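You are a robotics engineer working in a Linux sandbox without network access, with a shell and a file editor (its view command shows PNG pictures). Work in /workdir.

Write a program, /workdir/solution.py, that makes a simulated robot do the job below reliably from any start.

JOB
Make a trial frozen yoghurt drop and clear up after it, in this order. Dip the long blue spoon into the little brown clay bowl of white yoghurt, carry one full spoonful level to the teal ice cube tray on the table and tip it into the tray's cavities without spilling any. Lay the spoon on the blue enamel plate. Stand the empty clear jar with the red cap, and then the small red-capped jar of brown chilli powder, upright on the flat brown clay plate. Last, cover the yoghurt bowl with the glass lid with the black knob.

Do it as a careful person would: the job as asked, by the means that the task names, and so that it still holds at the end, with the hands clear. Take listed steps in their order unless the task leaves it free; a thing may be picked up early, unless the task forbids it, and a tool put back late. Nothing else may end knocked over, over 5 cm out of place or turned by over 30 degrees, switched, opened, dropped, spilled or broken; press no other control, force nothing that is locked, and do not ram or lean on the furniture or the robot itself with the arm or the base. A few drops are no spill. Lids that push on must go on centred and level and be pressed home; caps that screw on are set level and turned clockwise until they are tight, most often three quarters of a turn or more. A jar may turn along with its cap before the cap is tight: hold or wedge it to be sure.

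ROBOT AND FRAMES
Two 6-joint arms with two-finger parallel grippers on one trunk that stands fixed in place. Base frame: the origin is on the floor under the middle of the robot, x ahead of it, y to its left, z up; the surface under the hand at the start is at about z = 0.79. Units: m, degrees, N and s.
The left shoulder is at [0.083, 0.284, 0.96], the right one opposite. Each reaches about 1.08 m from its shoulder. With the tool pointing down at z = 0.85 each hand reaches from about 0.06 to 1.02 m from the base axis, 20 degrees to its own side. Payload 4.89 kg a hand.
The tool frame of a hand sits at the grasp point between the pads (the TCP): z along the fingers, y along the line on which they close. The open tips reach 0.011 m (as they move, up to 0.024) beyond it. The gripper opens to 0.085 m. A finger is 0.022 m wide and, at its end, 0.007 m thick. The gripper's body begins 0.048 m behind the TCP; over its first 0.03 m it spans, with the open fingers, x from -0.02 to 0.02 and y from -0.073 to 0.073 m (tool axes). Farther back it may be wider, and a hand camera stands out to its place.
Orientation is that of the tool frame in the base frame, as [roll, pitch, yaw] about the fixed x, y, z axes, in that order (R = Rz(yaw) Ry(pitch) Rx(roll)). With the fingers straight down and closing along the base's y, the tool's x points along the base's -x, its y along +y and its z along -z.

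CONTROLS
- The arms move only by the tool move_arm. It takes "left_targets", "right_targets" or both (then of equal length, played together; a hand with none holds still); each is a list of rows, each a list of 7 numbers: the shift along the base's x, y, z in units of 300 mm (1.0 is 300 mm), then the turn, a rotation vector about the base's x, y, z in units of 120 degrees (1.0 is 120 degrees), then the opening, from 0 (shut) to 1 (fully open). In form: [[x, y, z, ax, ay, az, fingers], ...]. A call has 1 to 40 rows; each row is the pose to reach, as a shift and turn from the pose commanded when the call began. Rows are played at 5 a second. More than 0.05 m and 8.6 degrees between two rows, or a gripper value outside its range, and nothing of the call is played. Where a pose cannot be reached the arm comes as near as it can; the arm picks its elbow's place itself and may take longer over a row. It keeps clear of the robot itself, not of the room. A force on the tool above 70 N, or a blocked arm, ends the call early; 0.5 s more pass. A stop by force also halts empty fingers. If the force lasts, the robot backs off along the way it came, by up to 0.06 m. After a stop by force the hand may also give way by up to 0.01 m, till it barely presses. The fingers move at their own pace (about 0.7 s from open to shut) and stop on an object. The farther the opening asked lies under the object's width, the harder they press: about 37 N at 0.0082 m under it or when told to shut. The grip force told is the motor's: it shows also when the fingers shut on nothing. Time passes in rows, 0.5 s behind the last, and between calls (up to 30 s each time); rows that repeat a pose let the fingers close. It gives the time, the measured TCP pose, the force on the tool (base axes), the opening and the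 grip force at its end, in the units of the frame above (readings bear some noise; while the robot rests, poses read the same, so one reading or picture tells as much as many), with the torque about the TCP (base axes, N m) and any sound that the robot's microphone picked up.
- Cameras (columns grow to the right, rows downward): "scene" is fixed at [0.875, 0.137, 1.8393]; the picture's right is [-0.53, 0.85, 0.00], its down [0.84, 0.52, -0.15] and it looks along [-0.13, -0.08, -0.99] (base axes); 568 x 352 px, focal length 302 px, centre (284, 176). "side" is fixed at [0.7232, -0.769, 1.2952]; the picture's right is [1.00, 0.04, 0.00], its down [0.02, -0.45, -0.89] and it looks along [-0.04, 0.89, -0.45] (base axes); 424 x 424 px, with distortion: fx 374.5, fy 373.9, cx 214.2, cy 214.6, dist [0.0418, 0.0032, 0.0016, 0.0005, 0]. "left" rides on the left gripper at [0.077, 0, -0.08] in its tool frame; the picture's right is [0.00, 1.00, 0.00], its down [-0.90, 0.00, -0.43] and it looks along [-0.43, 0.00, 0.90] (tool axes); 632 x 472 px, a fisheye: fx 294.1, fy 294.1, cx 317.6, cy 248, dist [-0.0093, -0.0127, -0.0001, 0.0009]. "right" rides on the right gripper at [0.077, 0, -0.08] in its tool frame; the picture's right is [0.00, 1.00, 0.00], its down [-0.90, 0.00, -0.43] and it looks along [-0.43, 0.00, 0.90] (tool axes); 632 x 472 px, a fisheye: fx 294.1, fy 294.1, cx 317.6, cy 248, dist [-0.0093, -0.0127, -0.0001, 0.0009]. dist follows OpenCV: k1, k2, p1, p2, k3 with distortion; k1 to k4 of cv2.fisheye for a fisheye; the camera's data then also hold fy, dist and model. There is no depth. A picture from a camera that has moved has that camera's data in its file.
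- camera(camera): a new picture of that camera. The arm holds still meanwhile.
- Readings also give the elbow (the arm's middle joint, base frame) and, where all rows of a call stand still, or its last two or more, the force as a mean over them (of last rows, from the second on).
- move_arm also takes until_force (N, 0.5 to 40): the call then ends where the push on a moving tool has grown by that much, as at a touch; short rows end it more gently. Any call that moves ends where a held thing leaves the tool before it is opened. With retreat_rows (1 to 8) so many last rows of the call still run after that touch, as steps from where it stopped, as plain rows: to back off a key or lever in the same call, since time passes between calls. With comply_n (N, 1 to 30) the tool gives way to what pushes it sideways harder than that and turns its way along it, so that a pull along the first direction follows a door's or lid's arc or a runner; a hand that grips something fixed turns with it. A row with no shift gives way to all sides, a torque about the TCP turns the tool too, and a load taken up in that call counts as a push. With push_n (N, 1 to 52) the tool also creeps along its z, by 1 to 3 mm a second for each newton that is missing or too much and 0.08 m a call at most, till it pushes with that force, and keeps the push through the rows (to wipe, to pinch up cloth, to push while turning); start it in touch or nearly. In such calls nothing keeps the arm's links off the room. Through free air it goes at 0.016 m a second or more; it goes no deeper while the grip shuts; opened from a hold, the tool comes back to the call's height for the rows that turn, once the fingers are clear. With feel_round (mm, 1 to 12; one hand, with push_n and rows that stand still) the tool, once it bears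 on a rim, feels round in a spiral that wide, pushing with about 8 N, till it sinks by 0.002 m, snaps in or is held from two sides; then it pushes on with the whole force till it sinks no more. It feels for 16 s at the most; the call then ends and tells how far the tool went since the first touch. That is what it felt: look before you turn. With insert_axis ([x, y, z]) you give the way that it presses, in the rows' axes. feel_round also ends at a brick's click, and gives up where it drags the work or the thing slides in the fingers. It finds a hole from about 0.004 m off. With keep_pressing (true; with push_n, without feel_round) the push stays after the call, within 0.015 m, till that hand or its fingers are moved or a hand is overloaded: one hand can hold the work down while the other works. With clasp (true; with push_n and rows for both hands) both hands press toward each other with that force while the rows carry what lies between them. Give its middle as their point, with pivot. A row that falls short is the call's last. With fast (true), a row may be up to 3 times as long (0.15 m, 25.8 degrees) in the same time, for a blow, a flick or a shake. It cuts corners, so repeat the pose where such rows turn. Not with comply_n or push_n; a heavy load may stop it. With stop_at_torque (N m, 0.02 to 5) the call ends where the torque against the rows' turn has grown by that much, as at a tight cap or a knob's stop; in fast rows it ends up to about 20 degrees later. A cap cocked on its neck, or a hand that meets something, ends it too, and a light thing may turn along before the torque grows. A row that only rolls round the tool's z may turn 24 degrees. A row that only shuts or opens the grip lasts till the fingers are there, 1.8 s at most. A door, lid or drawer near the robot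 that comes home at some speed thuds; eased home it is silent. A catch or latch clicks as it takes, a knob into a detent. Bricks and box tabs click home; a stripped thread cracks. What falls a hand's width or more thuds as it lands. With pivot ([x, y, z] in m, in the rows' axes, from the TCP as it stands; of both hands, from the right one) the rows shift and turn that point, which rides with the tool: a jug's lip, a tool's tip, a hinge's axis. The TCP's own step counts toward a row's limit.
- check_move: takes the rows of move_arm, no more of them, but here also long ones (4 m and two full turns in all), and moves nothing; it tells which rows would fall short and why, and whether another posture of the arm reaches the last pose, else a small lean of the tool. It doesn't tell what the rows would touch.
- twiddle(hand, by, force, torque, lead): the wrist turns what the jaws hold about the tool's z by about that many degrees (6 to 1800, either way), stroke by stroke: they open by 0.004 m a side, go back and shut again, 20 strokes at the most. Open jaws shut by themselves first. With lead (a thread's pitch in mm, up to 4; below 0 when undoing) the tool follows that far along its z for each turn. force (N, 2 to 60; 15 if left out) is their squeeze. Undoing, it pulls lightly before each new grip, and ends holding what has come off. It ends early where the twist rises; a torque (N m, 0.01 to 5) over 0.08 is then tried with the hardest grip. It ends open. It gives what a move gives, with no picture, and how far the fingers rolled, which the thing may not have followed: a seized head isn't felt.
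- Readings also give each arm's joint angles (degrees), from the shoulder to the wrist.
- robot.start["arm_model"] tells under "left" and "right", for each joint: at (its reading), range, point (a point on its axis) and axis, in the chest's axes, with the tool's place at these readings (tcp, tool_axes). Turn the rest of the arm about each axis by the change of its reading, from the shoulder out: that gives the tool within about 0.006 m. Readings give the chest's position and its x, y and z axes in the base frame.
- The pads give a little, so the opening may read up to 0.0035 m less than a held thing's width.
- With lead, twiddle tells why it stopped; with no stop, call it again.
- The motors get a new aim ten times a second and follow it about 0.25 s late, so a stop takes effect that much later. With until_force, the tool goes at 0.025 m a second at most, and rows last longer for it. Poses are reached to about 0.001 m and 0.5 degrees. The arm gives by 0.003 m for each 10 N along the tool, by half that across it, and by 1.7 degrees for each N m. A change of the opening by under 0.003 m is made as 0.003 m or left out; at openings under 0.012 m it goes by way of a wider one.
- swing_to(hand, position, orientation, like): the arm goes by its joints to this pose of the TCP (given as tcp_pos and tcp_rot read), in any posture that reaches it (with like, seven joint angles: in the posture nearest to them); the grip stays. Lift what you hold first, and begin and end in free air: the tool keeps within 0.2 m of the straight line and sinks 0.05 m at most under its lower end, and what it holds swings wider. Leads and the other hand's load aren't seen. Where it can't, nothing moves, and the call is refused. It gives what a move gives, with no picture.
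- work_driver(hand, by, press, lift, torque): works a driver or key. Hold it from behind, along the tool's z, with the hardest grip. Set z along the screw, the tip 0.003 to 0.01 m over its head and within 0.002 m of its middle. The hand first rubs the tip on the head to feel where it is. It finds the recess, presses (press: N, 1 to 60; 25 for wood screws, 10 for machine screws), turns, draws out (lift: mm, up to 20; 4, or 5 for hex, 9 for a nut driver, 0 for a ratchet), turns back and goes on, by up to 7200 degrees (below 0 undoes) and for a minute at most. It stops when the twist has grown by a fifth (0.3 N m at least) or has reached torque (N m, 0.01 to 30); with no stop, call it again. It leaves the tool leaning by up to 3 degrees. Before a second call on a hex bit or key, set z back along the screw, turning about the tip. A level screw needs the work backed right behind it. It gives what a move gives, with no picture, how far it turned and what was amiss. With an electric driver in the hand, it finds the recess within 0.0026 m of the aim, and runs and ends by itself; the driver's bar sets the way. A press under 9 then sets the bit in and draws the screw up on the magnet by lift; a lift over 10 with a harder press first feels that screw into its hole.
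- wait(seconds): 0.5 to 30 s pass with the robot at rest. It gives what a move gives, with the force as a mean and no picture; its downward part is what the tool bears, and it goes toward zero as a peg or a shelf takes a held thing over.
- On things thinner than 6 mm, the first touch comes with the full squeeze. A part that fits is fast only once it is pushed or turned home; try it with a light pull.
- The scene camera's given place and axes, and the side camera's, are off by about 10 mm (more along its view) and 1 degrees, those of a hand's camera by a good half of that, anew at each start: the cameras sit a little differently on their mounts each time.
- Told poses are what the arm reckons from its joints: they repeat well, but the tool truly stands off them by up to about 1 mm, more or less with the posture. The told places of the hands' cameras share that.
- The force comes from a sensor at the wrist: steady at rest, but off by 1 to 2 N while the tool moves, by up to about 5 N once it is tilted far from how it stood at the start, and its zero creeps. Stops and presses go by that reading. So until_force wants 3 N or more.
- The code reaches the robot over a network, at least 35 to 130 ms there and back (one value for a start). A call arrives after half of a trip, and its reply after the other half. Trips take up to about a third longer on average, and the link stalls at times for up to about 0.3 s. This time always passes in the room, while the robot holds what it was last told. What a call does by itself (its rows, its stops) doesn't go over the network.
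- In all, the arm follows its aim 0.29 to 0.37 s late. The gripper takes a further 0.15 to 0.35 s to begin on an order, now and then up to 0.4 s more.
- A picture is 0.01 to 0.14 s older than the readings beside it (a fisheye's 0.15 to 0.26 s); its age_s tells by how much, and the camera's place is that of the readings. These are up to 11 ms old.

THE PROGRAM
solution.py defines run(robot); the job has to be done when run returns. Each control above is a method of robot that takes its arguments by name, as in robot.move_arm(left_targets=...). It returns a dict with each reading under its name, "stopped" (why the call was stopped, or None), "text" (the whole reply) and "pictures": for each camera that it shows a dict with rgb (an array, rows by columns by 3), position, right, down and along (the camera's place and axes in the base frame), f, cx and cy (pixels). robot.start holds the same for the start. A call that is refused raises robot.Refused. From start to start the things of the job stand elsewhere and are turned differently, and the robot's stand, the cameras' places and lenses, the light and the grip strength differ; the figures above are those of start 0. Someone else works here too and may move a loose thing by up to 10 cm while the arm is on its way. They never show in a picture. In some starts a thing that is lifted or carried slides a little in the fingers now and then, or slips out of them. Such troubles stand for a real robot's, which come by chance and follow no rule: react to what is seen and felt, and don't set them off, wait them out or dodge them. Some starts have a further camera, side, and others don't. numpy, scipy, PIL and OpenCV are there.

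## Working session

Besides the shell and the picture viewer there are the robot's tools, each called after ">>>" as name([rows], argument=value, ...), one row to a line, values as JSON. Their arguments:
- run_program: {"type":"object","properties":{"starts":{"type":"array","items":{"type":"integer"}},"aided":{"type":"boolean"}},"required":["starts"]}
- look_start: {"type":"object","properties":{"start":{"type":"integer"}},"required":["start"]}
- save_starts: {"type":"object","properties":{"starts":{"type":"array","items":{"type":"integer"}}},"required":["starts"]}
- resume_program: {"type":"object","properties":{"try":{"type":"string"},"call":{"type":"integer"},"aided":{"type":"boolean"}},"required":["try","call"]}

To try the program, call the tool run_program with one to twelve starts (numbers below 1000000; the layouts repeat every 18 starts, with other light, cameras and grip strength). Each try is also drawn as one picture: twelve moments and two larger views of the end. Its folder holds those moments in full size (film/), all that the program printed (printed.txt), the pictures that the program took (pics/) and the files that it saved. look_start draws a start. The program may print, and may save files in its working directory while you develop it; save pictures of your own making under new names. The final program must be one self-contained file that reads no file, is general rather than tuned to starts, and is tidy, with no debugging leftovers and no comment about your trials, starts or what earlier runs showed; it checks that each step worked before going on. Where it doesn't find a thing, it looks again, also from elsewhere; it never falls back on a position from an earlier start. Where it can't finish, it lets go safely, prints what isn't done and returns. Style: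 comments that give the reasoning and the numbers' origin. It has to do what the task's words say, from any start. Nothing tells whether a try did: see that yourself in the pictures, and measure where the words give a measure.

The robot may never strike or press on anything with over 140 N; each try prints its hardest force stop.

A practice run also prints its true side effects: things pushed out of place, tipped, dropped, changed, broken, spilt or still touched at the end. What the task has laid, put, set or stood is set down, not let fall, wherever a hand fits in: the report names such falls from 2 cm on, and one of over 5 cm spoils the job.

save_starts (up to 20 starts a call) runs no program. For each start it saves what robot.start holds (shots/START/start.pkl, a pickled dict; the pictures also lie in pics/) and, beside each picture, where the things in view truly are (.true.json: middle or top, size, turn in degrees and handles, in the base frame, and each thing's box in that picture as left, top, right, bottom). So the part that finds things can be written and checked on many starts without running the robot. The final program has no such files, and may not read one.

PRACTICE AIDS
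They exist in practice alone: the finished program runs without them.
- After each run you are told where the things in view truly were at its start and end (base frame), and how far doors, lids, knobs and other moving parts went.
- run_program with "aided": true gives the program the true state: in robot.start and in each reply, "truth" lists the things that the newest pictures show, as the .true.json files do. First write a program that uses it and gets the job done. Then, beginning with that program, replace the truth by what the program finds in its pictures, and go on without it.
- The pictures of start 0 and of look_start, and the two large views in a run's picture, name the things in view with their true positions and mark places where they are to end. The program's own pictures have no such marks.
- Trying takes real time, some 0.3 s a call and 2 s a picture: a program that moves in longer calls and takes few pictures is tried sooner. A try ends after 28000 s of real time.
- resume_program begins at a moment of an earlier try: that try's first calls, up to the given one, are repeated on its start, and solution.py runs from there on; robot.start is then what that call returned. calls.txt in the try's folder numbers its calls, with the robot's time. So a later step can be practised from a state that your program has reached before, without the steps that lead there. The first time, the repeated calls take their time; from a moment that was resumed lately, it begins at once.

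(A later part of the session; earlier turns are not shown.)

View /workdir/tmp/m.png

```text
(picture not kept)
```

```bash
cd /workdir; ls; ls dev tmp; wc -l dev/*.py; cat mk.sh; cat dev/a_model.py
```

```text
dev
mk.sh
pics
runs
shots
solution.py
start0
tmp
dev:
a_model.py
b_vision.py
c_motion.py
cam0.py
d_job.py
e1.py
e10.py
e11.py
e12.py
e13.py
e14.py
e2.py
e3.py
e4.py
e5.py
e6.py
e7.py
e8.py
e9.py
lib0.py
z_debug.py
z_dry.py

tmp:
M0.pkl
a.txt
b.txt
cal.py
cal0.pkl
chair.py
col.py
common.py
crop.py
e.py
g4.py
geo.py
geo2.py
geo3.py
h.py
l.sh
lev.py
m.png
m1.png
mock.py
mont.py
mp.py
pr.py
q.py
r.py
s.py
t1.py
t2.py
t3.py
t4.py
t5.py
tab.py
v.py
z.py
  279 dev/a_model.py
  339 dev/b_vision.py
  281 dev/c_motion.py
   62 dev/cam0.py
  391 dev/d_job.py
   32 dev/e1.py
   12 dev/e10.py
   25 dev/e11.py
   31 dev/e12.py
   20 dev/e13.py
   12 dev/e14.py
   23 dev/e2.py
    7 dev/e3.py
   17 dev/e4.py
   10 dev/e5.py
   18 dev/e6.py
   21 dev/e7.py
   21 dev/e8.py
   32 dev/e9.py
   62 dev/lib0.py
   57 dev/z_debug.py
    4 dev/z_dry.py
 1756 total
#!/bin/bash
cd /workdir; cat dev/a_model.py dev/b_vision.py dev/c_motion.py dev/d_job.py "$@" > solution.py
"""Make a trial frozen yoghurt drop and clear up after it.

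The things are found by colour and outline in the pictures of the overhead
camera and the two hand cameras, whose mounting errors are first measured on
the lace cloth. Every move is checked beforehand against a model of the arms,
every thing is looked at again just before it is touched, and every step is
confirmed by sight or by feel before the next one begins.

A hand pose is (x, y, z, heading, lean): the fingers close along a level line
and point down, leaning by `lean` degrees toward `heading`. The place of a
thing is (x, y, z, heading, lean) too, of the middle of its underside.
"""
import contextlib
import copy
import itertools
from dataclasses import dataclass

import cv2
import numpy as np
from scipy.optimize import least_squares
from scipy.spatial import cKDTree
from scipy.spatial.transform import Rotation

TABLE = 0.79                    # given with the job; heights are then felt by touch
HANDS = ('left', 'right')
OTHER = {'left': 'right', 'right': 'left'}
FULL_OPENING = 0.085
WORK_AREA = (0.15, 1.25, -0.65, 0.75)   # x and y limits of what the arms can reach


class Trouble(Exception):
    """A step did not go as planned; it may be tried again."""


class NoWay(Trouble):
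    """No clear way leads to a pose; nothing has moved."""


# ---------------------------------------------------------------- geometry

def wrap(degrees):
    return (degrees + 180) % 360 - 180


def toward(heading):
    """Level unit vector(s) of a heading."""
    a = np.radians(heading)
    return np.stack([np.cos(a), np.sin(a), np.zeros_like(a)], -1)


def bearing(vector):
    return np.degrees(np.arctan2(vector[..., 1], vector[..., 0]))


def length(vector):
    return np.linalg.norm(vector, axis=-1)


def axes(place):
    """Axes (as columns) of a place: x along its heading, raised by its lean."""
    place = np.asarray(place, float)
    ahead, lean = toward(place[..., 3]), np.radians(place[..., 4:5])
    x = ahead * np.cos(lean) + np.sin(lean) * (0, 0, 1)
    y = toward(place[..., 3] + 90)
    return np.stack([x, y, np.cross(x, y)], -1)


def tool_axes(pose):
    """Axes of the tool frame; the hand camera sits behind the heading."""
    return axes(pose) * (-1, 1, -1)


def in_room(place, points):
    """Points given in a thing's own axes, in the base frame."""
    return place[:3] + np.asarray(points, float) @ axes(place).T


def shifted(pose, by):
    moved = np.array(pose, float)
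    moved[..., :3] += by
    return moved


def raised(pose, by):
    return shifted(pose, (0, 0, by))


def line(*poses, step=0.04, turn=7.0):
    """Rows through these poses (without the first), inside move_arm's row limits."""
    rows = []
    for a, b in zip(poses, poses[1:]):
        change = np.subtract(b, a)
        count = int(np.ceil(max(length(change[:3]) / step, length(change[3:]) / turn)))
        rows += [a + change * (i + 1) / count for i in range(count)]
    return np.array(rows or [poses[-1]], float)


# --------------------------------------------------------------- arm model

# Lengths read from robot.start["arm_model"]: two mirrored six-joint arms.
ARM_BASE = {'left': np.array([0.06, 0.42, 0.96]), 'right': np.array([0.06, -0.42, 0.96])}
INWARD = {'left': -1, 'right': 1}
UPPER_ARM, FOREARM, WRIST_SIDE, WRIST_LINK, TOOL_LENGTH = 0.425, 0.3922, 0.134, 0.0997, 0.2422
# The joints' ranges, narrowed so that elbow and wrist stay off their stretched postures.
JOINT_LOW = np.array([-100, -25, 14, -60, 12, -171])
JOINT_HIGH = np.array([100, 105, 158, 268, 168, 171])


def solve_arm(hand, poses):
    """Elbow-up posture for each pose: degrees left to the nearest joint limit
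    (negative if out of reach) and the elbow and the three wrist joints."""
    poses, side = np.atleast_2d(poses), INWARD[hand]
    tool, base = tool_axes(poses), ARM_BASE[hand]
    wrist3 = poses[:, :3] - TOOL_LENGTH * tool[:, :, 2]
    span = np.maximum(length((wrist3 - base)[:, :2]), WRIST_SIDE)
    swing = bearing(wrist3 - base) - np.degrees(np.arcsin(side * WRIST_SIDE / span))
    ahead, across = toward(swing), toward(swing + 90)
    link = np.cross(tool[:, :, 2], across)
    link /= length(link)[:, None] + 1e-9
    wrist2 = wrist3 - WRIST_LINK * link
    wrist1 = wrist2 - side * WRIST_SIDE * across
    out, up = ((wrist1 - base) * ahead).sum(1), wrist1[:, 2] - base[2]
    cosine = (out ** 2 + up ** 2 - UPPER_ARM ** 2 - FOREARM ** 2) / (2 * UPPER_ARM * FOREARM)
    bend = np.arccos(np.clip(cosine, -1, 1))
    stoop = np.arctan2(out, up) - np.arctan2(FOREARM * np.sin(bend), UPPER_ARM + FOREARM * np.cos(bend))
    joints = np.degrees([
        np.radians(side * swing), stoop, bend,
        stoop + bend + np.arctan2(link[:, 2], (link * ahead).sum(1)),
        np.arccos(side * (tool[:, :, 2] * across).sum(1)),
        side * np.arctan2((tool[:, :, 1] * link).sum(1), -(tool[:, :, 0] * link).sum(1))]).T
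    margin = np.minimum(joints - JOINT_LOW, JOINT_HIGH - joints).min(1)
    elbow = base + UPPER_ARM * (ahead * np.sin(stoop)[:, None] + np.cos(stoop)[:, None] * (0, 0, 1))
    return margin, (elbow, wrist1, wrist2, wrist3)


def unwound(hand, pose):
    """The pose with its heading within half a turn of the arm's own direction,
    so that blending two poses never takes the wrist through its end stop."""
    pose = np.array(pose, float)
    own = bearing(pose[..., :3] - ARM_BASE[hand]) - 10 * INWARD[hand]
    pose[..., 3] = own + wrap(pose[..., 3] - own)
    return pose


def fingertip(opening):
    """How far the tips reach beyond the TCP: 0.024 m shut, 0.011 m fully open."""
    return 0.024 - 0.013 * (opening / FULL_OPENING) ** 2


def arm_balls(hand, poses, opening):
    """Balls (x, y, z, radius) that enclose gripper, camera and arm, for each pose."""
    poses = np.atleast_2d(poses)
    half, tip = opening / 2, fingertip(opening)
    finger = [(0, half + 0.003, tip - 0.011, 0.011), (0, half + 0.007, tip - 0.028, 0.013),
              (0, half + 0.016, tip - 0.055, 0.02), (0, 0.052, -0.068, 0.024)]
    own = np.array(finger + [(x, -y, z, r) for x, y, z, r in finger]
                   + [(0, 0, -0.072, 0.024), (0.077, 0, -0.092, 0.028), (0.045, 0, -0.125, 0.03)]
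                   + [(0, 0, z, 0.047) for z in np.arange(-0.11, -0.29, -0.04)])
    centres = [poses[:, None, :3] + own[:, :3] @ tool_axes(poses).transpose(0, 2, 1)]
    radii = list(own[:, 3])
    elbow, wrist1, wrist2, wrist3 = solve_arm(hand, poses)[1]
    beside = wrist2 - wrist1                  # the upper arm runs beside the forearm's plane
    for a, b, radius, count in ((wrist3, wrist2 + 0.4 * (wrist2 - wrist3), 0.05, 3),
                                (wrist2, wrist1 - 0.15 * beside, 0.05, 4),
                                (wrist1, elbow, 0.048, 9), (elbow, elbow + beside, 0.07, 3),
                                (elbow + beside, ARM_BASE[hand] + beside, 0.065, 7)):
        centres.append(a[:, None] + (b - a)[:, None] * np.linspace(0, 1, count)[:, None])
        radii += [radius] * count
    centres = np.concatenate(centres, 1)
    return np.dstack([centres, np.broadcast_to(radii, centres.shape[:2])])


# ------------------------------------------------------------------ things

@dataclass
class Grip:
    """How a thing is picked up."""
    point: tuple            # where the TCP goes, in the thing's own axes
    width: float            # of the thing between the pads
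    opening: float          # of the fingers on their way in and out
    leans: tuple = (0,)     # leans of the hand that are possible, the best first
    flat: bool = False      # a flat handle: taken along its length, with the tips at the table


@dataclass(eq=False)
class Thing:
    """Measures of one thing, in metres, about the middle of its underside."""
    name: str
    colour: str
    rings: list             # edges of the coloured part; the outermost in a view is its outline
    solids: list            # upright prisms: (middle x, half length, half width, rounding, top)
    grip: Grip = None
    is_round: bool = True   # of the coloured part
    sunken: bool = False    # the colour is seen through an opening: the innermost edge counts

    def footprint(self):
        """Points round the underside."""
        ring = circle(1, 0)[::2]
        return np.vstack([polygon(np.sign(ring) * (x, y, 0) + rounding * ring + (middle, 0, 0), 30)
                          for middle, x, y, rounding, _ in self.solids])


@dataclass
class Hold:
    """How a thing sits in a hand."""
    thing: Thing
    point: tuple            # the TCP, in the thing's own axes
    turn: float             # the hand's heading and lean, less those of the thing
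    lean: float

    def pose_for(self, place, at=(0, 0, 0)):
        """Hand pose(s) that bring the thing's point `at` to this place."""
        return shifted(place, axes(place) @ np.subtract(self.point, at)) + (0, 0, 0, self.turn, self.lean)

    def place_from(self, pose):
        place = np.subtract(pose, (0, 0, 0, self.turn, self.lean))
        return shifted(place, -axes(place) @ np.array(self.point))


def circle(radius, z):
    return radius * toward(np.arange(0, 360, 5)) + (0, 0, z)


def polygon(corners, count=120):
    """Evenly spaced points round a closed, anticlockwise list of corners."""
    corners = np.array(list(corners) + [corners[0]], float)
    run = np.r_[0, np.cumsum(length(np.diff(corners, axis=0)))]
    at = (np.arange(count) + 0.5) * run[-1] / count
    return np.stack([np.interp(at, run, column) for column in corners.T], -1)


def rectangle(x, y, z):
    return polygon([(x, y, z), (-x, y, z), (-x, -y, z), (x, -y, z)])


def spoon_rim(angles, inset=0.0):
    """Points on the oval rim of the spoon's bowl; angle 0 is its tip."""
    return toward(angles) * (0.0485 - inset, 0.03 - inset, 0) + (0.098, 0, 0.007)


# All sizes were measured in close, calibrated views of the things.
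# The spoon is taken where its handle is widest, the jars by their caps, which leaves
# their weight hanging below the pads; a leaning hand reaches up to 0.14 m farther.
JAR_LEANS = (0, 15, 25, 35, 45, 55)
SPOON = Thing('spoon', 'blue',
              [polygon([(-0.1385, 0.011, 0.004), (-0.1385, -0.011, 0.004),
                        *spoon_rim(np.linspace(-169, 169, 27))], 160)],
              [(-0.04, 0.098, 0.011, 0, 0.008), (0.098, 0.018, 0, 0.03, 0.008)],
              Grip((-0.10, 0, 0.0238), 0.0205, 0.045, flat=True), is_round=False)
BOWL = Thing('yoghurt bowl', 'white', [circle(0.063, 0.0305), circle(0.0653, 0.0387)],
             [(0, 0, 0, 0.069, 0.041)], sunken=True)
BOWL_WALL = Thing('yoghurt bowl', 'clay', [circle(0.0685, 0.04), circle(0.065, 0.022), circle(0.052, 0.004)], [])
TRAY = Thing('ice cube tray', 'teal', [rectangle(0.134, 0.052, 0.0305), rectangle(0.131, 0.05, 0.017)],
             [(0, 0.135, 0.0525, 0, 0.032)], is_round=False)
BLUE_PLATE = Thing('enamel plate', 'blue', [circle(0.1133, 0.016)], [(0, 0, 0, 0.115, 0.021)])
CLAY_PLATE = Thing('clay plate', 'clay', [circle(0.104, 0.016)], [(0, 0, 0, 0.105, 0.021)])
EMPTY_JAR = Thing('empty jar', 'red', [circle(0.0312, 0.1488), circle(0.0312, 0.1296)],
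                  [(0, 0, 0, 0.034, 0.149)], Grip((0, 0, 0.133), 0.064, FULL_OPENING, JAR_LEANS))
CHILLI_JAR = Thing('chilli jar', 'red', [circle(0.022, 0.1288), circle(0.022, 0.1096)],
                   [(0, 0, 0, 0.025, 0.129)], Grip((0, 0, 0.113), 0.046, 0.07, JAR_LEANS))
LID = Thing('glass lid', 'black', [circle(0.02, 0.06), circle(0.02, 0.047)],
            [(0, 0.02, 0, 0.0955, 0.02), (0, 0, 0, 0.07, 0.033), (0, 0, 0, 0.022, 0.063)],
            Grip((0, 0, 0.06), 0.043, 0.07))
JARS = (EMPTY_JAR, CHILLI_JAR)
THINGS = (*JARS, BLUE_PLATE, CLAY_PLATE, SPOON, BOWL, TRAY, LID)


def distance_to(thing, place, points):
    """Distance from points to a thing that stands at this place (negative inside)."""
    local = (points - place[:3]) @ axes(place)
    gaps = []
    for middle, half_x, half_y, rounding, top in thing.solids:
        x, y = abs(local[..., 0] - middle) - half_x, abs(local[..., 1]) - half_y
        aside = np.hypot(np.maximum(x, 0), np.maximum(y, 0)) + np.minimum(np.maximum(x, y), 0) - rounding
        above = local[..., 2] - top
        gaps.append(np.hypot(np.maximum(aside, 0), np.maximum(above, 0))
                    + np.minimum(np.maximum(aside, above), 0))
    return np.min(gaps, 0)
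```

```bash
cd /workdir; cat dev/b_vision.py
```

```text
# ----------------------------------------------------------------- cameras

def ramp(value, low, high):
    return np.clip((value - low) / (high - low), 0, 1)


def colour_map(colour, rgb):
    """How well each pixel fits a colour (0 to 1); rgb is relative to the white cloth."""
    r, g, b = np.moveaxis(rgb, -1, 0)
    most, least = rgb.max(-1), rgb.min(-1)
    scale = most + 0.1                        # keeps the noise of dark pixels from counting as hue
    if colour == 'blue':
        return ramp((b - np.maximum(r, g)) / scale, 0.08, 0.26)
    if colour == 'teal':
        return ramp((g - r) / scale, 0.04, 0.2) * ramp((b - g) / scale, 0.22, 0.12)
    # Glare pales the caps and the glazed clay, so their ramps begin low. Red has g <= b, brown g > b.
    brownish = ramp((g - b) / (g + 0.1), 0.1, 0.25)
    if colour == 'red':
        return ramp((r - g) / scale, 0.06, 0.58) * ramp(r, 0.15, 0.35) * (1 - brownish)
    if colour == 'clay':
        return ramp((r - b) / scale, 0.08, 0.5) * (0.7 + 0.3 * brownish)
    if colour == 'black':
        return ramp(most, 0.6, 0.35) * ramp((most - least) / scale, 0.26, 0.16)
    return ramp(least, 0.3, 0.7)


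def sample(image, pixels):
    pixels = np.asarray(pixels, np.float32)
    return cv2.remap(image, pixels[..., 0], pixels[..., 1], cv2.INTER_LINEAR)


def grid(area, z, cell):
    x, y = np.meshgrid(np.arange(*area[:2], cell), np.arange(*area[2:], cell), indexing='ij')
    return np.stack([x, y, np.full_like(x, z)], -1)


class View:
    """One picture, its camera's geometry, and which of its pixels show the room."""

    def __init__(self, camera, picture, mount, arms):
        self.camera = camera
        self.told_position = np.array(picture['position'], float)
        u, _, vt = np.linalg.svd(np.transpose([picture[key] for key in ('right', 'down', 'along')]))
        self.told_axes = u @ vt
        self.focal = np.array([picture['f'], picture.get('fy', picture['f'])])
        self.centre = np.array([picture['cx'], picture['cy']])
        self.fisheye = picture.get('model') == 'fisheye'
        self.dist = np.array(picture.get('dist', np.zeros(5)), float)
        self.remount(mount)
        rgb = np.asarray(picture['rgb'], np.float32)
        few = rgb[::4, ::4].reshape(-1, 3)    # the cloth is the bulk of what is bright
        self.rgb = rgb / np.median(few[few.min(1) >= np.percentile(few.min(1), 80)], 0).clip(1)
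        self.clear = self.unhidden(arms)
        self.maps = {}

    def remount(self, mount):
        """Correct the told camera pose by a shift and a turn in the camera's own axes."""
        self.position = self.told_position + self.told_axes @ mount[:3]
        self.axes = self.told_axes @ Rotation.from_rotvec(mount[3:]).as_matrix()

    def project(self, points):
        local = (np.asarray(points, float) - self.position) @ self.axes
        aside, k = length(local[..., :2]) + 1e-12, self.dist
        if self.fisheye:
            t = np.minimum(np.arctan2(aside, local[..., 2]), 1.6)
            radius = t * (1 + k[0] * t ** 2 + k[1] * t ** 4 + k[2] * t ** 6 + k[3] * t ** 8)
        else:
            t = aside / np.maximum(local[..., 2], aside / 3)
            radius = t * (1 + k[0] * t ** 2 + k[1] * t ** 4 + k[4] * t ** 6)
        return local[..., :2] * (radius / aside)[..., None] * self.focal + self.centre

    def unhidden(self, arms):
        """Mask of the pixels not hidden by the robot; arms holds (pose, opening) by hand."""
        mask = np.zeros(self.rgb.shape[:2], np.uint8)
        if self.fisheye:                      # its round image ends 1.07 rad off the axis
            cv2.circle(mask, self.centre.astype(int).tolist(), int(1.03 * self.focal[0]), 1, -1)
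        else:
            mask[:] = 1
        for hand, (pose, opening) in arms.items():
            if hand == self.camera:
                for corners in gripper_hulls(opening):
                    pixels = self.project(pose[:3] + corners @ tool_axes(pose).T)
                    cv2.fillConvexPoly(mask, cv2.convexHull(pixels.astype(np.int32)), 0)
                continue
            for ball in arm_balls(hand, pose, opening)[0]:
                across = np.linalg.svd((ball[:3] - self.position)[None])[2][1:]
                pixels = self.project(ball[:3] + circle(ball[3] + 0.008, 0)[::6, :2] @ across)
                if (ball[:3] - self.position) @ self.axes[:, 2] > 0:
                    cv2.fillConvexPoly(mask, cv2.convexHull(pixels.astype(np.int32)), 0)
        return mask.astype(np.float32)

    def without(self, places):
        """This view with things blanked out; places are given by thing."""
        view = copy.copy(self)
        view.clear = self.clear.copy()
        for thing, place in places.items():
            for edge, (*_, top) in zip(np.split(thing.footprint(), len(thing.solids)), thing.solids):
                corners = in_room(place, np.vstack([edge, raised(edge, top)]))
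                corners = corners[(corners - self.position) @ self.axes[:, 2] > 0]
                if len(corners):
                    cv2.fillConvexPoly(view.clear, cv2.convexHull(self.project(corners).astype(np.int32)), 0)
        return view

    def shows(self, colour, pixels):
        """The colour's strength at these pixels, and whether they are in clear view."""
        if colour not in self.maps:
            self.maps[colour] = colour_map(colour, self.rgb).astype(np.float32)
        return sample(self.maps[colour], pixels), sample(self.clear, pixels) > 0.99


def gripper_hulls(opening):
    """Corner points (tool axes) of the pads, linkages and palm, which a hand's camera sees."""
    half, tip = opening / 2, fingertip(opening) + 0.001
    parts = [(0.012, [(half - 0.002, tip), (half + 0.01, tip),
                      (half - 0.002, tip - 0.045), (half + 0.018, tip - 0.045)]),
             (0.019, [(half, tip - 0.045), (half + 0.03, tip - 0.045), (0.004, -0.085), (0.072, -0.08)]),
             (0.04, [(0, -0.066), (0.04, -0.066), (0, -0.1), (0.04, -0.1)])]
    return [np.array([(x, side * y, z) for x in (-thick, thick) for y, z in section])
            for thick, section in parts for side in (-1, 1)]


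def cloth_matches(a, b, slack):
    """Rays (camera axes) along which two views see the same patches of the lace.

    Both are redrawn from straight above, where they differ by a small shift only.
    `slack` bounds that shift and stays well below the lace's period of 0.13 m."""
    cell = 0.003 if 'scene' in (a.camera, b.camera) else 0.0015    # about a pixel on the table
    half, reach = 14, int(slack / cell)
    points = grid(WORK_AREA, TABLE, cell)
    plans, clear = [], True
    for view in (a, b):
        pixels = view.project(points)
        plans.append(cv2.GaussianBlur(sample(view.rgb[..., 1], pixels), (0, 0), 1.0))
        clear = clear & (sample(view.clear, pixels) > 0.99)
        # Beyond 63 degrees from the vertical the lace is too foreshortened.
        clear = clear & (length(points - view.position) < 2.2 * (view.position[2] - TABLE))
    pairs, edge = [], half + reach
    for i, j in itertools.product(*(range(edge, size - edge, 18) for size in clear.shape)):
        patch = np.s_[i - half:i + half + 1, j - half:j + half + 1]
        if not clear[patch].all() or plans[0][patch].std() < 0.04 or plans[0][patch].mean() < 0.6:
            continue
        around = plans[1][i - edge:i + edge + 1, j - edge:j + edge + 1]
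        score = cv2.matchTemplate(around, plans[0][patch], cv2.TM_CCOEFF_NORMED)
        m, n = np.unravel_index(score.argmax(), score.shape)
        if score[m, n] > 0.8 and 0 < min(m, n) and max(m, n) < 2 * reach:
            peaks = [0.5 * (s[0] - s[2]) / (s[0] - 2 * s[1] + s[2] - 1e-9)
                     for s in (score[m - 1:m + 2, n], score[m, n - 1:n + 2])]
            shift = np.array([m + peaks[0] - reach, n + peaks[1] - reach, 0]) * cell
            pairs.append((points[i, j], points[i, j] + shift))
    pairs = np.reshape(pairs, (-1, 2, 3))
    return (pairs[:, 0] - a.position) @ a.axes, (pairs[:, 1] - b.position) @ b.axes


def calibrate(views):
    """Mounting errors of the cameras that make all views agree on the cloth."""
    cameras = sorted({view.camera for view in views})
    usual = np.tile([0.01] * 3 + [np.radians(1)] * 3, len(cameras))   # errors named with the job

    def on_table(view, rays):
        rays = rays @ view.axes.T
        return view.position[:2] + rays[:, :2] * (TABLE - view.position[2]) / rays[:, 2:]

    def misfit(errors, matches):
        for view in views:
            view.remount(errors.reshape(-1, 6)[cameras.index(view.camera)])
        gaps = [(on_table(a, rays[0]) - on_table(b, rays[1])).ravel() / 0.001 for a, b, rays in matches]
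        return np.concatenate(gaps + [errors / usual])

    errors = np.zeros(len(usual))
    for slack, tolerance in ((0.045, 4.0), (0.009, 0.7)):
        matches = [(a, b, cloth_matches(a, b, slack)) for a, b in itertools.combinations(views, 2)]
        errors = least_squares(misfit, errors, args=(matches,), loss='cauchy',
                               f_scale=tolerance, x_scale=usual).x
        left = misfit(errors, matches)
    if len(left) < 400 or np.median(abs(left)) > 1.5:
        raise Trouble('the cameras do not agree on the cloth')
    return dict(zip(cameras, errors.reshape(-1, 6)))


def find_cloth(view):
    """Outline (x, y corners) of the table's cloth: the largest bright patch from above."""
    cell = 0.005
    white, clear = view.shows('white', view.project(grid(WORK_AREA, TABLE, cell)))
    bright = (cv2.blur(white * clear, (5, 5)) > 0.5).astype(np.uint8)
    patches, _ = cv2.findContours(bright, cv2.RETR_EXTERNAL, cv2.CHAIN_APPROX_SIMPLE)
    if not patches:
        raise Trouble('the table is not in view')
    hull = cv2.convexHull(max(patches, key=cv2.contourArea))[:, 0, ::-1]
    return (hull * cell + WORK_AREA[::2]).astype(np.float32)


# ---------------------------------------------------------- finding things

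# Shares of a thing's visible outline that lie on edges of its colour. A LIKELY thing counts as
# still there. To count as moved it must be CONVINCING, as the lace's roundels get up to 0.7.
SURE, CONVINCING, LIKELY = 0.88, 0.75, 0.5


def candidates(thing, view, cloth, area, z, count=3):
    """Rough places in an area of the cloth where a patch of the thing's colour, size and shape shows."""
    cell, ring = 0.004, thing.rings[0]
    points = grid(area, z + ring[:, 2].mean(), cell)
    colour, clear = view.shows(thing.colour, view.project(points))
    clear = clear.astype(np.float32)
    size = int(length(ring[:, :2]).max() / cell) + 5

    def share(mask):
        total, seen = (cv2.filter2D(image, -1, mask / np.float32(mask.sum()), borderType=cv2.BORDER_CONSTANT)
                       for image in (colour * clear, clear))
        return total / np.maximum(seen, 0.6)

    headings = [0] if thing.is_round else np.arange(0, 360, 5)
    scores = []
    for heading in headings:
        corners = (ring @ axes([0, 0, 0, heading, 0]).T)[:, 1::-1] / cell + size
        inside = np.zeros((2 * size + 1, 2 * size + 1), np.uint8)
        cv2.fillPoly(inside, [np.round(corners * 16).astype(np.int32)], 1, shift=4)
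        border = cv2.dilate(inside, np.ones((3, 3), np.uint8), iterations=1 if thing.sunken else 3) - inside
        scores.append(share(inside) - share(border))
    best, turned = np.max(scores, 0), np.argmax(scores, 0)
    corners = ((cloth - area[::2]) / cell)[:, ::-1].astype(np.int32)
    best *= cv2.fillConvexPoly(np.zeros(best.shape, np.uint8), corners, 1)
    places = []
    for _ in range(count):
        at = np.unravel_index(best.argmax(), best.shape)
        if best[at] > 0.25:
            places.append(np.array([*points[at][:2], z, headings[turned[at]], 0]))
        best[length(points - points[at]) < 0.04] = 0
    return places


def normals(pixels):
    """Outward unit normals along a closed curve."""
    run = np.roll(pixels, -1, 0) - np.roll(pixels, 1, 0)
    normal = run[:, ::-1] * (1, -1) / (length(run)[:, None] + 1e-9)
    return normal * np.sign(((pixels - pixels.mean(0)) * normal).sum())


def outline(thing, view, place):
    """Points (own axes) round the coloured part, as this view has it."""
    rings = np.array(thing.rings)
    pixels, count = view.project(in_room(place, rings)), rings.shape[1]
    if thing.sunken or len(rings) == 1:
        return rings[(pixels * normals(pixels[0])).sum(-1).argmin(0), np.arange(count)]
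    hull = cv2.convexHull(pixels.reshape(-1, 2).astype(np.float32), returnPoints=False)[:, 0]
    return polygon(rings.reshape(-1, 3)[hull], count)


def edges(thing, view, place, slack):
    """Where the colour really ends, across each visible point of the expected outline.

    Gives the outline's points (own axes), their outward normals and the edges' pixels,
    the error to expect of each (pixels), and whether a clear edge was there at all."""
    points = outline(thing, view, place)
    pixels = view.project(in_room(place, points))
    normal = normals(pixels)
    scale = view.focal[0] / length(in_room(place, points) - view.position)      # pixels a metre
    error = 0.5 + 0.0008 * scale                # half a pixel, and what the shapes leave out
    offsets = np.linspace(-1, 1, 41) * (slack * scale + 2.5)[:, None]

    def across(by):
        return pixels[:, None] + (offsets + by * error[:, None])[..., None] * normal[:, None]

    # The picture's own contrast places an edge; the colour on its two sides vouches for it.
    side = 1.2 if thing.sunken else 2.0         # the rim round a sunken colour is narrow
    (inside, clear), (outside, also_clear) = (view.shows(thing.colour, across(by)) for by in (-side, side))
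    fall = cv2.blur(inside - outside, (3, 1))
    at = np.arange(len(fall)), (fall * length(sample(view.rgb, across(-1)) - sample(view.rgb, across(1)))).argmax(1)
    seen = (clear & also_clear).all(1)
    if view.fisheye:                            # from over half a metre it sees the table too flat
        seen &= scale > view.focal[0] / 0.55
    return [array[seen] for array in (points, normal, across(0)[at], error, fall[at] > 0.3)]


def fit(thing, views, place_of, guess, least_seen=0.2):
    """Adjust the numbers behind place_of until the outline lies on the edges in all views.

    Gives them, and the share of the visible outline that lies on an edge;
    that is 0 where all edges found add up to less than `least_seen` of one outline."""
    def misses(numbers, found):
        place = place_of(numbers)
        return np.concatenate([((view.project(in_room(place, points)) - pixels) * normal).sum(1) / error
                               for view, (points, normal, pixels, error, _) in zip(views, found)])

    numbers = np.array(guess, float)
    for slack in (0.012, 0.005, 0.003):
        found = [edges(thing, view, place_of(numbers), slack) for view in views]
        sharp = np.concatenate([item[4] for item in found])
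        if sharp.sum() < least_seen * len(thing.rings[0]):
            return numbers, 0.0
        numbers = least_squares(lambda n: misses(n, found)[sharp], numbers, loss='cauchy',
                                f_scale=slack / 0.003, x_scale='jac', max_nfev=15).x
    return numbers, np.mean(sharp & (abs(misses(numbers, found)) < 2.5))


def fit_standing(thing, views, place, least_seen=0.2):
    """Refine the place of a thing that stands level at a known height."""
    free = [0, 1] if thing.is_round else [0, 1, 3]

    def place_of(numbers):
        result = np.array(place, float)
        result[free] = numbers
        return result

    numbers, quality = fit(thing, views, place_of, place[free], least_seen)
    return place_of(numbers), quality


def lid_heading(views, place):
    """Heading of the oval lid's long axis: along its steel rim the picture is smooth,
    while an oval that is turned wrongly runs over the lace."""
    rim = toward(np.arange(0, 360, 2)) * (0.108, 0.0885, 0) + (0, 0, 0.008)
    headings = np.arange(0, 180, 5)
    points = np.array([in_room(np.r_[place[:3], heading, 0], rim) for heading in headings])
    rough, count = 0, 1
    for view in views:
        pixels = view.project(points)
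        clear = sample(view.clear, pixels)[:, 1:] > 0.99
        rough += (np.minimum(abs(np.diff(sample(view.rgb[..., 1], pixels))), 0.1) * clear).sum(1)
        count += clear.sum(1)
    return headings[np.argmin(rough / count)]


def covered_length(view, place):
    """Length of the spoon's rim that lies under yoghurt. A load bulges over the rim,
    whereas the film that stays on a used spoon leaves the rim blue."""
    x = np.arange(-0.03, 0.0401, 0.002)
    angles = np.degrees(np.arccos(x / 0.0485))
    sides = []
    for side in (-1, 1):
        across = np.array([spoon_rim(side * angles, inset) for inset in np.linspace(-0.002, 0.006, 9)])
        blue, clear = view.shows('blue', view.project(in_room(place, across)))
        if clear.mean() > 0.9:
            sides.append(0.002 * (blue.max(0) < 0.4).sum())
    if not sides:
        raise Trouble("the spoon's bowl is not in view")
    return np.mean(sides)
```

```bash
cd /workdir; cat dev/c_motion.py
```

```text
# ------------------------------------------------------ moving and looking

ROOM = 0.02         # clearance kept on the way
TIGHT = 0.003       # least clearance at a grip or a set-down
LIFT = 0.04         # carrying height: clears a plate's rim, and a fall from it harms nothing
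HAND_CAMERA = (0.077, 0, -0.08)     # in the tool's axes
STAND_OFF = 0.07    # from here, a hand has a last look at what it is about to take


def mirrored(hand, pose):
    """A pose written for the left hand, for either hand."""
    return np.multiply(pose, (1, -INWARD[hand], 1, -INWARD[hand], 1))


def backed(pose, by=STAND_OFF):
    return shifted(pose, -by * tool_axes(pose)[..., 2])


def gap_between(balls, others):
    """Least gap between each pose's balls and a fixed set of others."""
    gaps = np.full(balls.shape[:2], np.inf)
    for radius in np.unique(others[:, 3]):
        apart = cKDTree(others[others[:, 3] == radius, :3]).query(balls[..., :3])[0]
        gaps = np.minimum(gaps, apart - radius - balls[..., 3])
    return gaps.min(1)


class Rig:
    """The robot, and what it knows of the table."""

    REST = (0.42, 0.58, 1.08, -40, 0)       # beside the table's end, out of the overhead view
    # Turned and tilted every way, to tell a camera's shift from its turn; all above the jars.
    CALIBRATION = ((0.6, 0.23, 1.0, -105, 10), (0.62, 0.24, 1.03, -35, 20),
                   (0.58, 0.24, 0.99, 25, -20), (0.6, 0.27, 1.0, 95, 0))
    LOOKOUTS = ((0.5, 0.22, 1.08, 0, 0), (0.78, 0.25, 1.06, 0, 10))

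    def __init__(self, robot):
        self.robot, self.reading = robot, robot.start
        self.opening = {hand: FULL_OPENING for hand in HANDS}       # as last ordered
        self.mounts = {camera: np.zeros(6) for camera in ('scene', *HANDS)}
        self.places, self.holds, self.views, self.cloth = {}, {}, {}, None

    # Readings

    def rotation(self, hand):
        return Rotation.from_euler('xyz', self.reading[hand + '_tcp_rot'], degrees=True).as_matrix()

    def pose(self, hand):
        tool = self.rotation(hand)
        lean = np.degrees(np.arctan2(-tool[2, 0], -tool[2, 2]))
        return unwound(hand, [*self.reading[hand + '_tcp_pos'], bearing(tool[:, 1]) - 90, lean])

    def width(self, hand):
        return self.reading[hand + '_gripper_width']

    # Checking moves beforehand

    def balls(self, hand, poses, hold, opening):
        """Balls round the arm, followed by points round what it holds."""
        balls = arm_balls(hand, poses, opening)
        if hold is None:
            return balls
        places = hold.place_from(np.atleast_2d(poses))
        points = places[:, None, :3] + hold.thing.footprint() @ axes(places).transpose(0, 2, 1)
        return np.concatenate([balls, np.pad(points, ((0, 0), (0, 0), (0, 1)))], 1)

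    def swept(self, hand, rows):
        """All balls of an arm, as it is now, along these rows."""
        return self.balls(hand, rows, self.holds.get(hand), self.width(hand)).reshape(-1, 4)

    def clearance(self, hand, poses, hold, opening, ignore=(), avoid=None):
        """Free room round the arm and its load in each pose; -1 where it is out of reach."""
        balls = self.balls(hand, poses, hold, opening)
        centres, radii = balls[..., :3], balls[..., 3]
        gaps = np.where(radii > 0.015, centres[..., 2] - TABLE, 1.0)      # only tips go down to the table
        # Tall chairs stand along both sides of the table, from where its round end ends.
        (front, right), (_, left) = self.cloth.min(0), self.cloth.max(0)
        inside = np.minimum(centres[..., 1] - right, left - centres[..., 1]) + 0.04
        gaps = np.minimum(gaps, np.maximum(inside, front + 0.47 - centres[..., 0]))
        for thing, place in self.places.items():
            if thing not in ignore and not (hold and hold.thing is thing):
                gaps = np.minimum(gaps, distance_to(thing, place, centres))
        gaps = (gaps - radii).min(1)
        if avoid is not None:
            gaps = np.minimum(gaps, gap_between(balls, avoid) - ROOM)
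        return np.where(solve_arm(hand, poses)[0] > 0, gaps, -1.0)

    def route(self, hand, goal):
        """Corner poses of the lowest, most direct clear way to the goal."""
        start, goal = self.pose(hand), unwound(hand, goal)
        hold, other = self.holds.get(hand), self.swept(OTHER[hand], self.pose(OTHER[hand]))
        lowest = max(start[2], goal[2])
        if hold is None and length(goal[:2] - start[:2]) > 0.15:
            lowest = max(lowest, TABLE + 0.21)          # an empty hand crosses above the jars
        for rise, pull in itertools.product((0, 0.025, 0.05, 0.1, 0.15, 0.2), (0, 0.15, 0.4, 0.8)):
            corners = [start, start.copy(), goal.copy(), goal]
            for corner in corners[1:3]:                 # at mid-reach, the arm gets higher
                corner[:2] += pull * (mirrored(hand, self.LOOKOUTS[0]) - corner)[:2]
                corner[2] = lowest + rise
            rows = np.vstack([start, line(*corners, step=0.015, turn=4)])
            gaps = self.clearance(hand, rows, hold, self.width(hand), avoid=other)
            wanted = np.full(len(rows), ROOM)           # near a tight end, just no tighter than there
            for end in (0, -1):
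                near = length(rows[:, :3] - rows[end, :3]) + 0.003 * abs(rows[:, 3] - rows[end, 3])
                wanted = np.minimum(wanted, max(gaps[end], -0.01) - 0.002 + 0.1 * near)
            if (gaps[1:] >= wanted[1:]).all():
                return corners
        raise NoWay(f'no clear way for the {hand} hand')

    # Moving

    def play(self, rows, **options):
        """Run rows of poses, given by hand. Gives whether a touch ended the move."""
        count = max(len(poses) for poses in rows.values())
        for first in range(0, count, 40):
            targets = {}
            for hand, poses in rows.items():
                poses = np.array(poses, float)[np.arange(first, min(first + 40, count)).clip(0, len(poses) - 1)]
                turns = Rotation.from_matrix(tool_axes(poses) @ self.rotation(hand).T).as_rotvec(degrees=True)
                targets[hand + '_targets'] = np.c_[(poses[:, :3] - self.pose(hand)[:3]) / 0.3, turns / 120,
                                                   np.full(len(poses), self.opening[hand] / FULL_OPENING)].tolist()
            try:
                self.reading = self.robot.move_arm(**targets, **options)
            except self.robot.Refused as refusal:
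                raise Trouble(f'a move was refused: {refusal}') from refusal
            self.check_holds()
            if self.reading['stopped']:
                if 'until_force' in options:
                    return True
                raise Trouble(f"a move was {self.reading['stopped']}")
        for hand, poses in rows.items():
            miss = self.pose(hand) - poses[-1]
            if length(miss[:3]) > 0.01 or length(wrap(miss[3:])) > 4:
                raise Trouble(f'the {hand} hand fell short of its aim')
        return False

    def check_holds(self):
        """Pads that have closed well past a thing's width have lost it."""
        for hand, hold in list(self.holds.items()):
            if self.width(hand) < 0.45 * hold.thing.grip.width:
                del self.holds[hand]
                x, y, _, heading, _ = hold.place_from(self.pose(hand))
                self.places[hold.thing] = np.array([x, y, TABLE, heading, 0])       # where to look first
                raise Trouble(f'the {hold.thing.name} slipped out of the hand')

    def go(self, hand, *poses, step=0.04, turn=7.0, **options):
        """Straight through these poses, for short moves that were checked as part of a plan."""
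        corners = [self.pose(hand), *unwound(hand, poses)]
        return self.play({hand: line(*corners, step=step, turn=turn)}, **options)

    def travel(self, hand, goal, **pace):
        self.play({hand: line(*self.route(hand, goal), **pace)})

    def feel(self, hand, pose, step=0.002):
        """Creep toward a pose and stop at the first touch (the sensor needs over 3 N)."""
        return self.go(hand, pose, step=step, until_force=4.5)

    def set_fingers(self, hand, opening):
        self.opening[hand] = opening
        self.reading = self.robot.move_arm(**{hand + '_targets': [[0] * 6 + [opening / FULL_OPENING]] * 2})

    def rest(self, hand):
        goal = mirrored(hand, self.REST)
        if length(self.pose(hand)[:3] - goal[:3]) > 0.01:
            self.travel(hand, goal)

    def both_to(self, pose):
        """Both hands to mirrored poses high above everything."""
        self.play({hand: line(self.pose(hand), mirrored(hand, pose)) for hand in HANDS})

    # Looking

    def look(self, cameras=('scene', *HANDS)):
        """New views. A picture is up to 0.26 s old, so the arms first stand a moment."""
        self.reading = self.robot.wait(seconds=0.5)
        self.check_holds()
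        arms = {hand: (self.pose(hand), self.width(hand)) for hand in HANDS}
        self.views = {camera: View(camera, self.robot.camera(camera=camera)['pictures'][camera],
                                   self.mounts[camera], arms) for camera in cameras}
        return list(self.views.values())

    def survey(self):
        """Calibrate the cameras, then find the cloth and everything on it."""
        views = []
        for pose in self.CALIBRATION:
            self.both_to(pose)
            views += self.look(HANDS)
        self.both_to(self.REST)
        views += self.look(['scene'])
        self.mounts = calibrate(views)
        self.cloth = find_cloth(views[-1])
        self.find(*THINGS)

    def on_cloth(self, place):
        """How far inside the cloth's edge a place lies."""
        return cv2.pointPolygonTest(self.cloth, (float(place[0]), float(place[1])), True)

    def views_of(self, thing):
        """The latest views, less what the hands hold and what else may spoil the thing's outline."""
        blanked = {hold.thing: hold.place_from(self.pose(hand)) for hand, hold in self.holds.items()}
        for other, place in self.places.items():
            if (other in JARS and thing not in JARS) or (other, thing) == (BLUE_PLATE, SPOON):
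                blanked[other] = place
        blanked.pop(thing, None)
        return [view.without(blanked) for view in self.views.values()]

    def recognise(self, thing, anywhere=False):
        """Whether the latest views show the thing; its place is brought up to date."""
        views, known = self.views_of(thing), self.places.get(thing)
        area, z, place, quality = WORK_AREA, TABLE, None, 0
        if known is not None:
            z, (place, quality) = known[2], fit_standing(thing, views, known)
            if thing is BOWL and quality < CONVINCING:          # under the lid, only its wall shows
                place, quality = max((place, quality), fit_standing(BOWL_WALL, views, known), key=lambda f: f[1])
            if not anywhere:                                    # people shift things by up to 0.1 m
                reach = 0.14 + length(thing.rings[0][:, :2]).max()
                area = (known[:2, None] + (-reach, reach)).ravel()
        others = [where[:2] for other, where in self.places.items() if other is not thing and other.colour == thing.colour]
        guesses = (guess for view in views for guess in candidates(thing, view, self.cloth, area, z))
        while quality < SURE and (guess := next(guesses, None)) is not None:
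            found, merit = fit_standing(thing, views, guess, least_seen=0.5)
            if merit >= max(CONVINCING, quality) and all(length(found[:2] - other) > 0.03 for other in others):
                place, quality = found, merit
        if quality < LIKELY:
            return False
        if thing is LID:
            place[3] = lid_heading(views, place)
        self.places[thing] = place
        return True

    def glance(self, *things):
        """Look from where the hands are: whether all these things are seen.
        The jars are followed too, as they are tall enough to get in a hand's way."""
        self.look()
        for jar in JARS:
            if jar in self.places and jar not in things:
                self.recognise(jar)
        return all([self.recognise(thing) for thing in things])

    def watch(self, worker, rows, target, elevations):
        """Point the other hand's camera at a place, from nearby and from its side,
        at one of these angles above the level, clear of the worker's rows to come."""
        hand = OTHER[worker]
        options = list(itertools.product((0.2, 0.23, 0.27, 0.32, 0.38), elevations, range(0, 360, 10)))
        away, elevation, heading = np.transpose(options)
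        eyes = target[:3] - away[:, None] * axes(np.c_[np.zeros((len(away), 3)), heading, -elevation])[..., 0]
        poses = np.c_[eyes, heading, 58 - elevation]        # the camera then looks past the fingertips
        poses = unwound(hand, shifted(poses, -tool_axes(poses) @ HAND_CAMERA))
        busy = self.swept(worker, np.vstack([self.pose(worker), rows]))
        room = self.clearance(hand, poses, None, FULL_OPENING, avoid=busy)
        cost = away + 0.15 * abs(toward(heading) @ toward(target[3])) + 0.003 * abs(elevation - elevations[0])
        self.opening[hand] = FULL_OPENING
        for index in [i for i in np.argsort(cost) if room[i] > ROOM][:12]:
            with contextlib.suppress(NoWay):
                return self.travel(hand, poses[index])
        raise NoWay(f'the {hand} hand finds no place to watch from')

    def find(self, *things):
        """Look for the things, from elsewhere with a free hand if need be."""
        lookouts = itertools.product(self.LOOKOUTS + (self.REST,), [h for h in HANDS if h not in self.holds])
        while True:
            self.glance()
            things = [thing for thing in things if not (self.recognise(thing) or self.recognise(thing, True))]
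            if not things:
                return
            pose, hand = next(lookouts, (None, None))
            if hand is None:
                raise Trouble(f'the {things[0].name} is nowhere to be seen')
            with contextlib.suppress(NoWay):
                self.travel(hand, mirrored(hand, pose))

    def has_stayed(self, thing, tolerance):
        """Look again: whether the thing is still where it was last seen."""
        before = self.places[thing]
        if not self.glance(thing):
            return False
        change = self.places[thing] - before
        turned = 0 if thing.is_round else abs(wrap(2 * change[3])) / 2
        return length(change[:2]) + 0.1 * np.radians(turned) < tolerance
```

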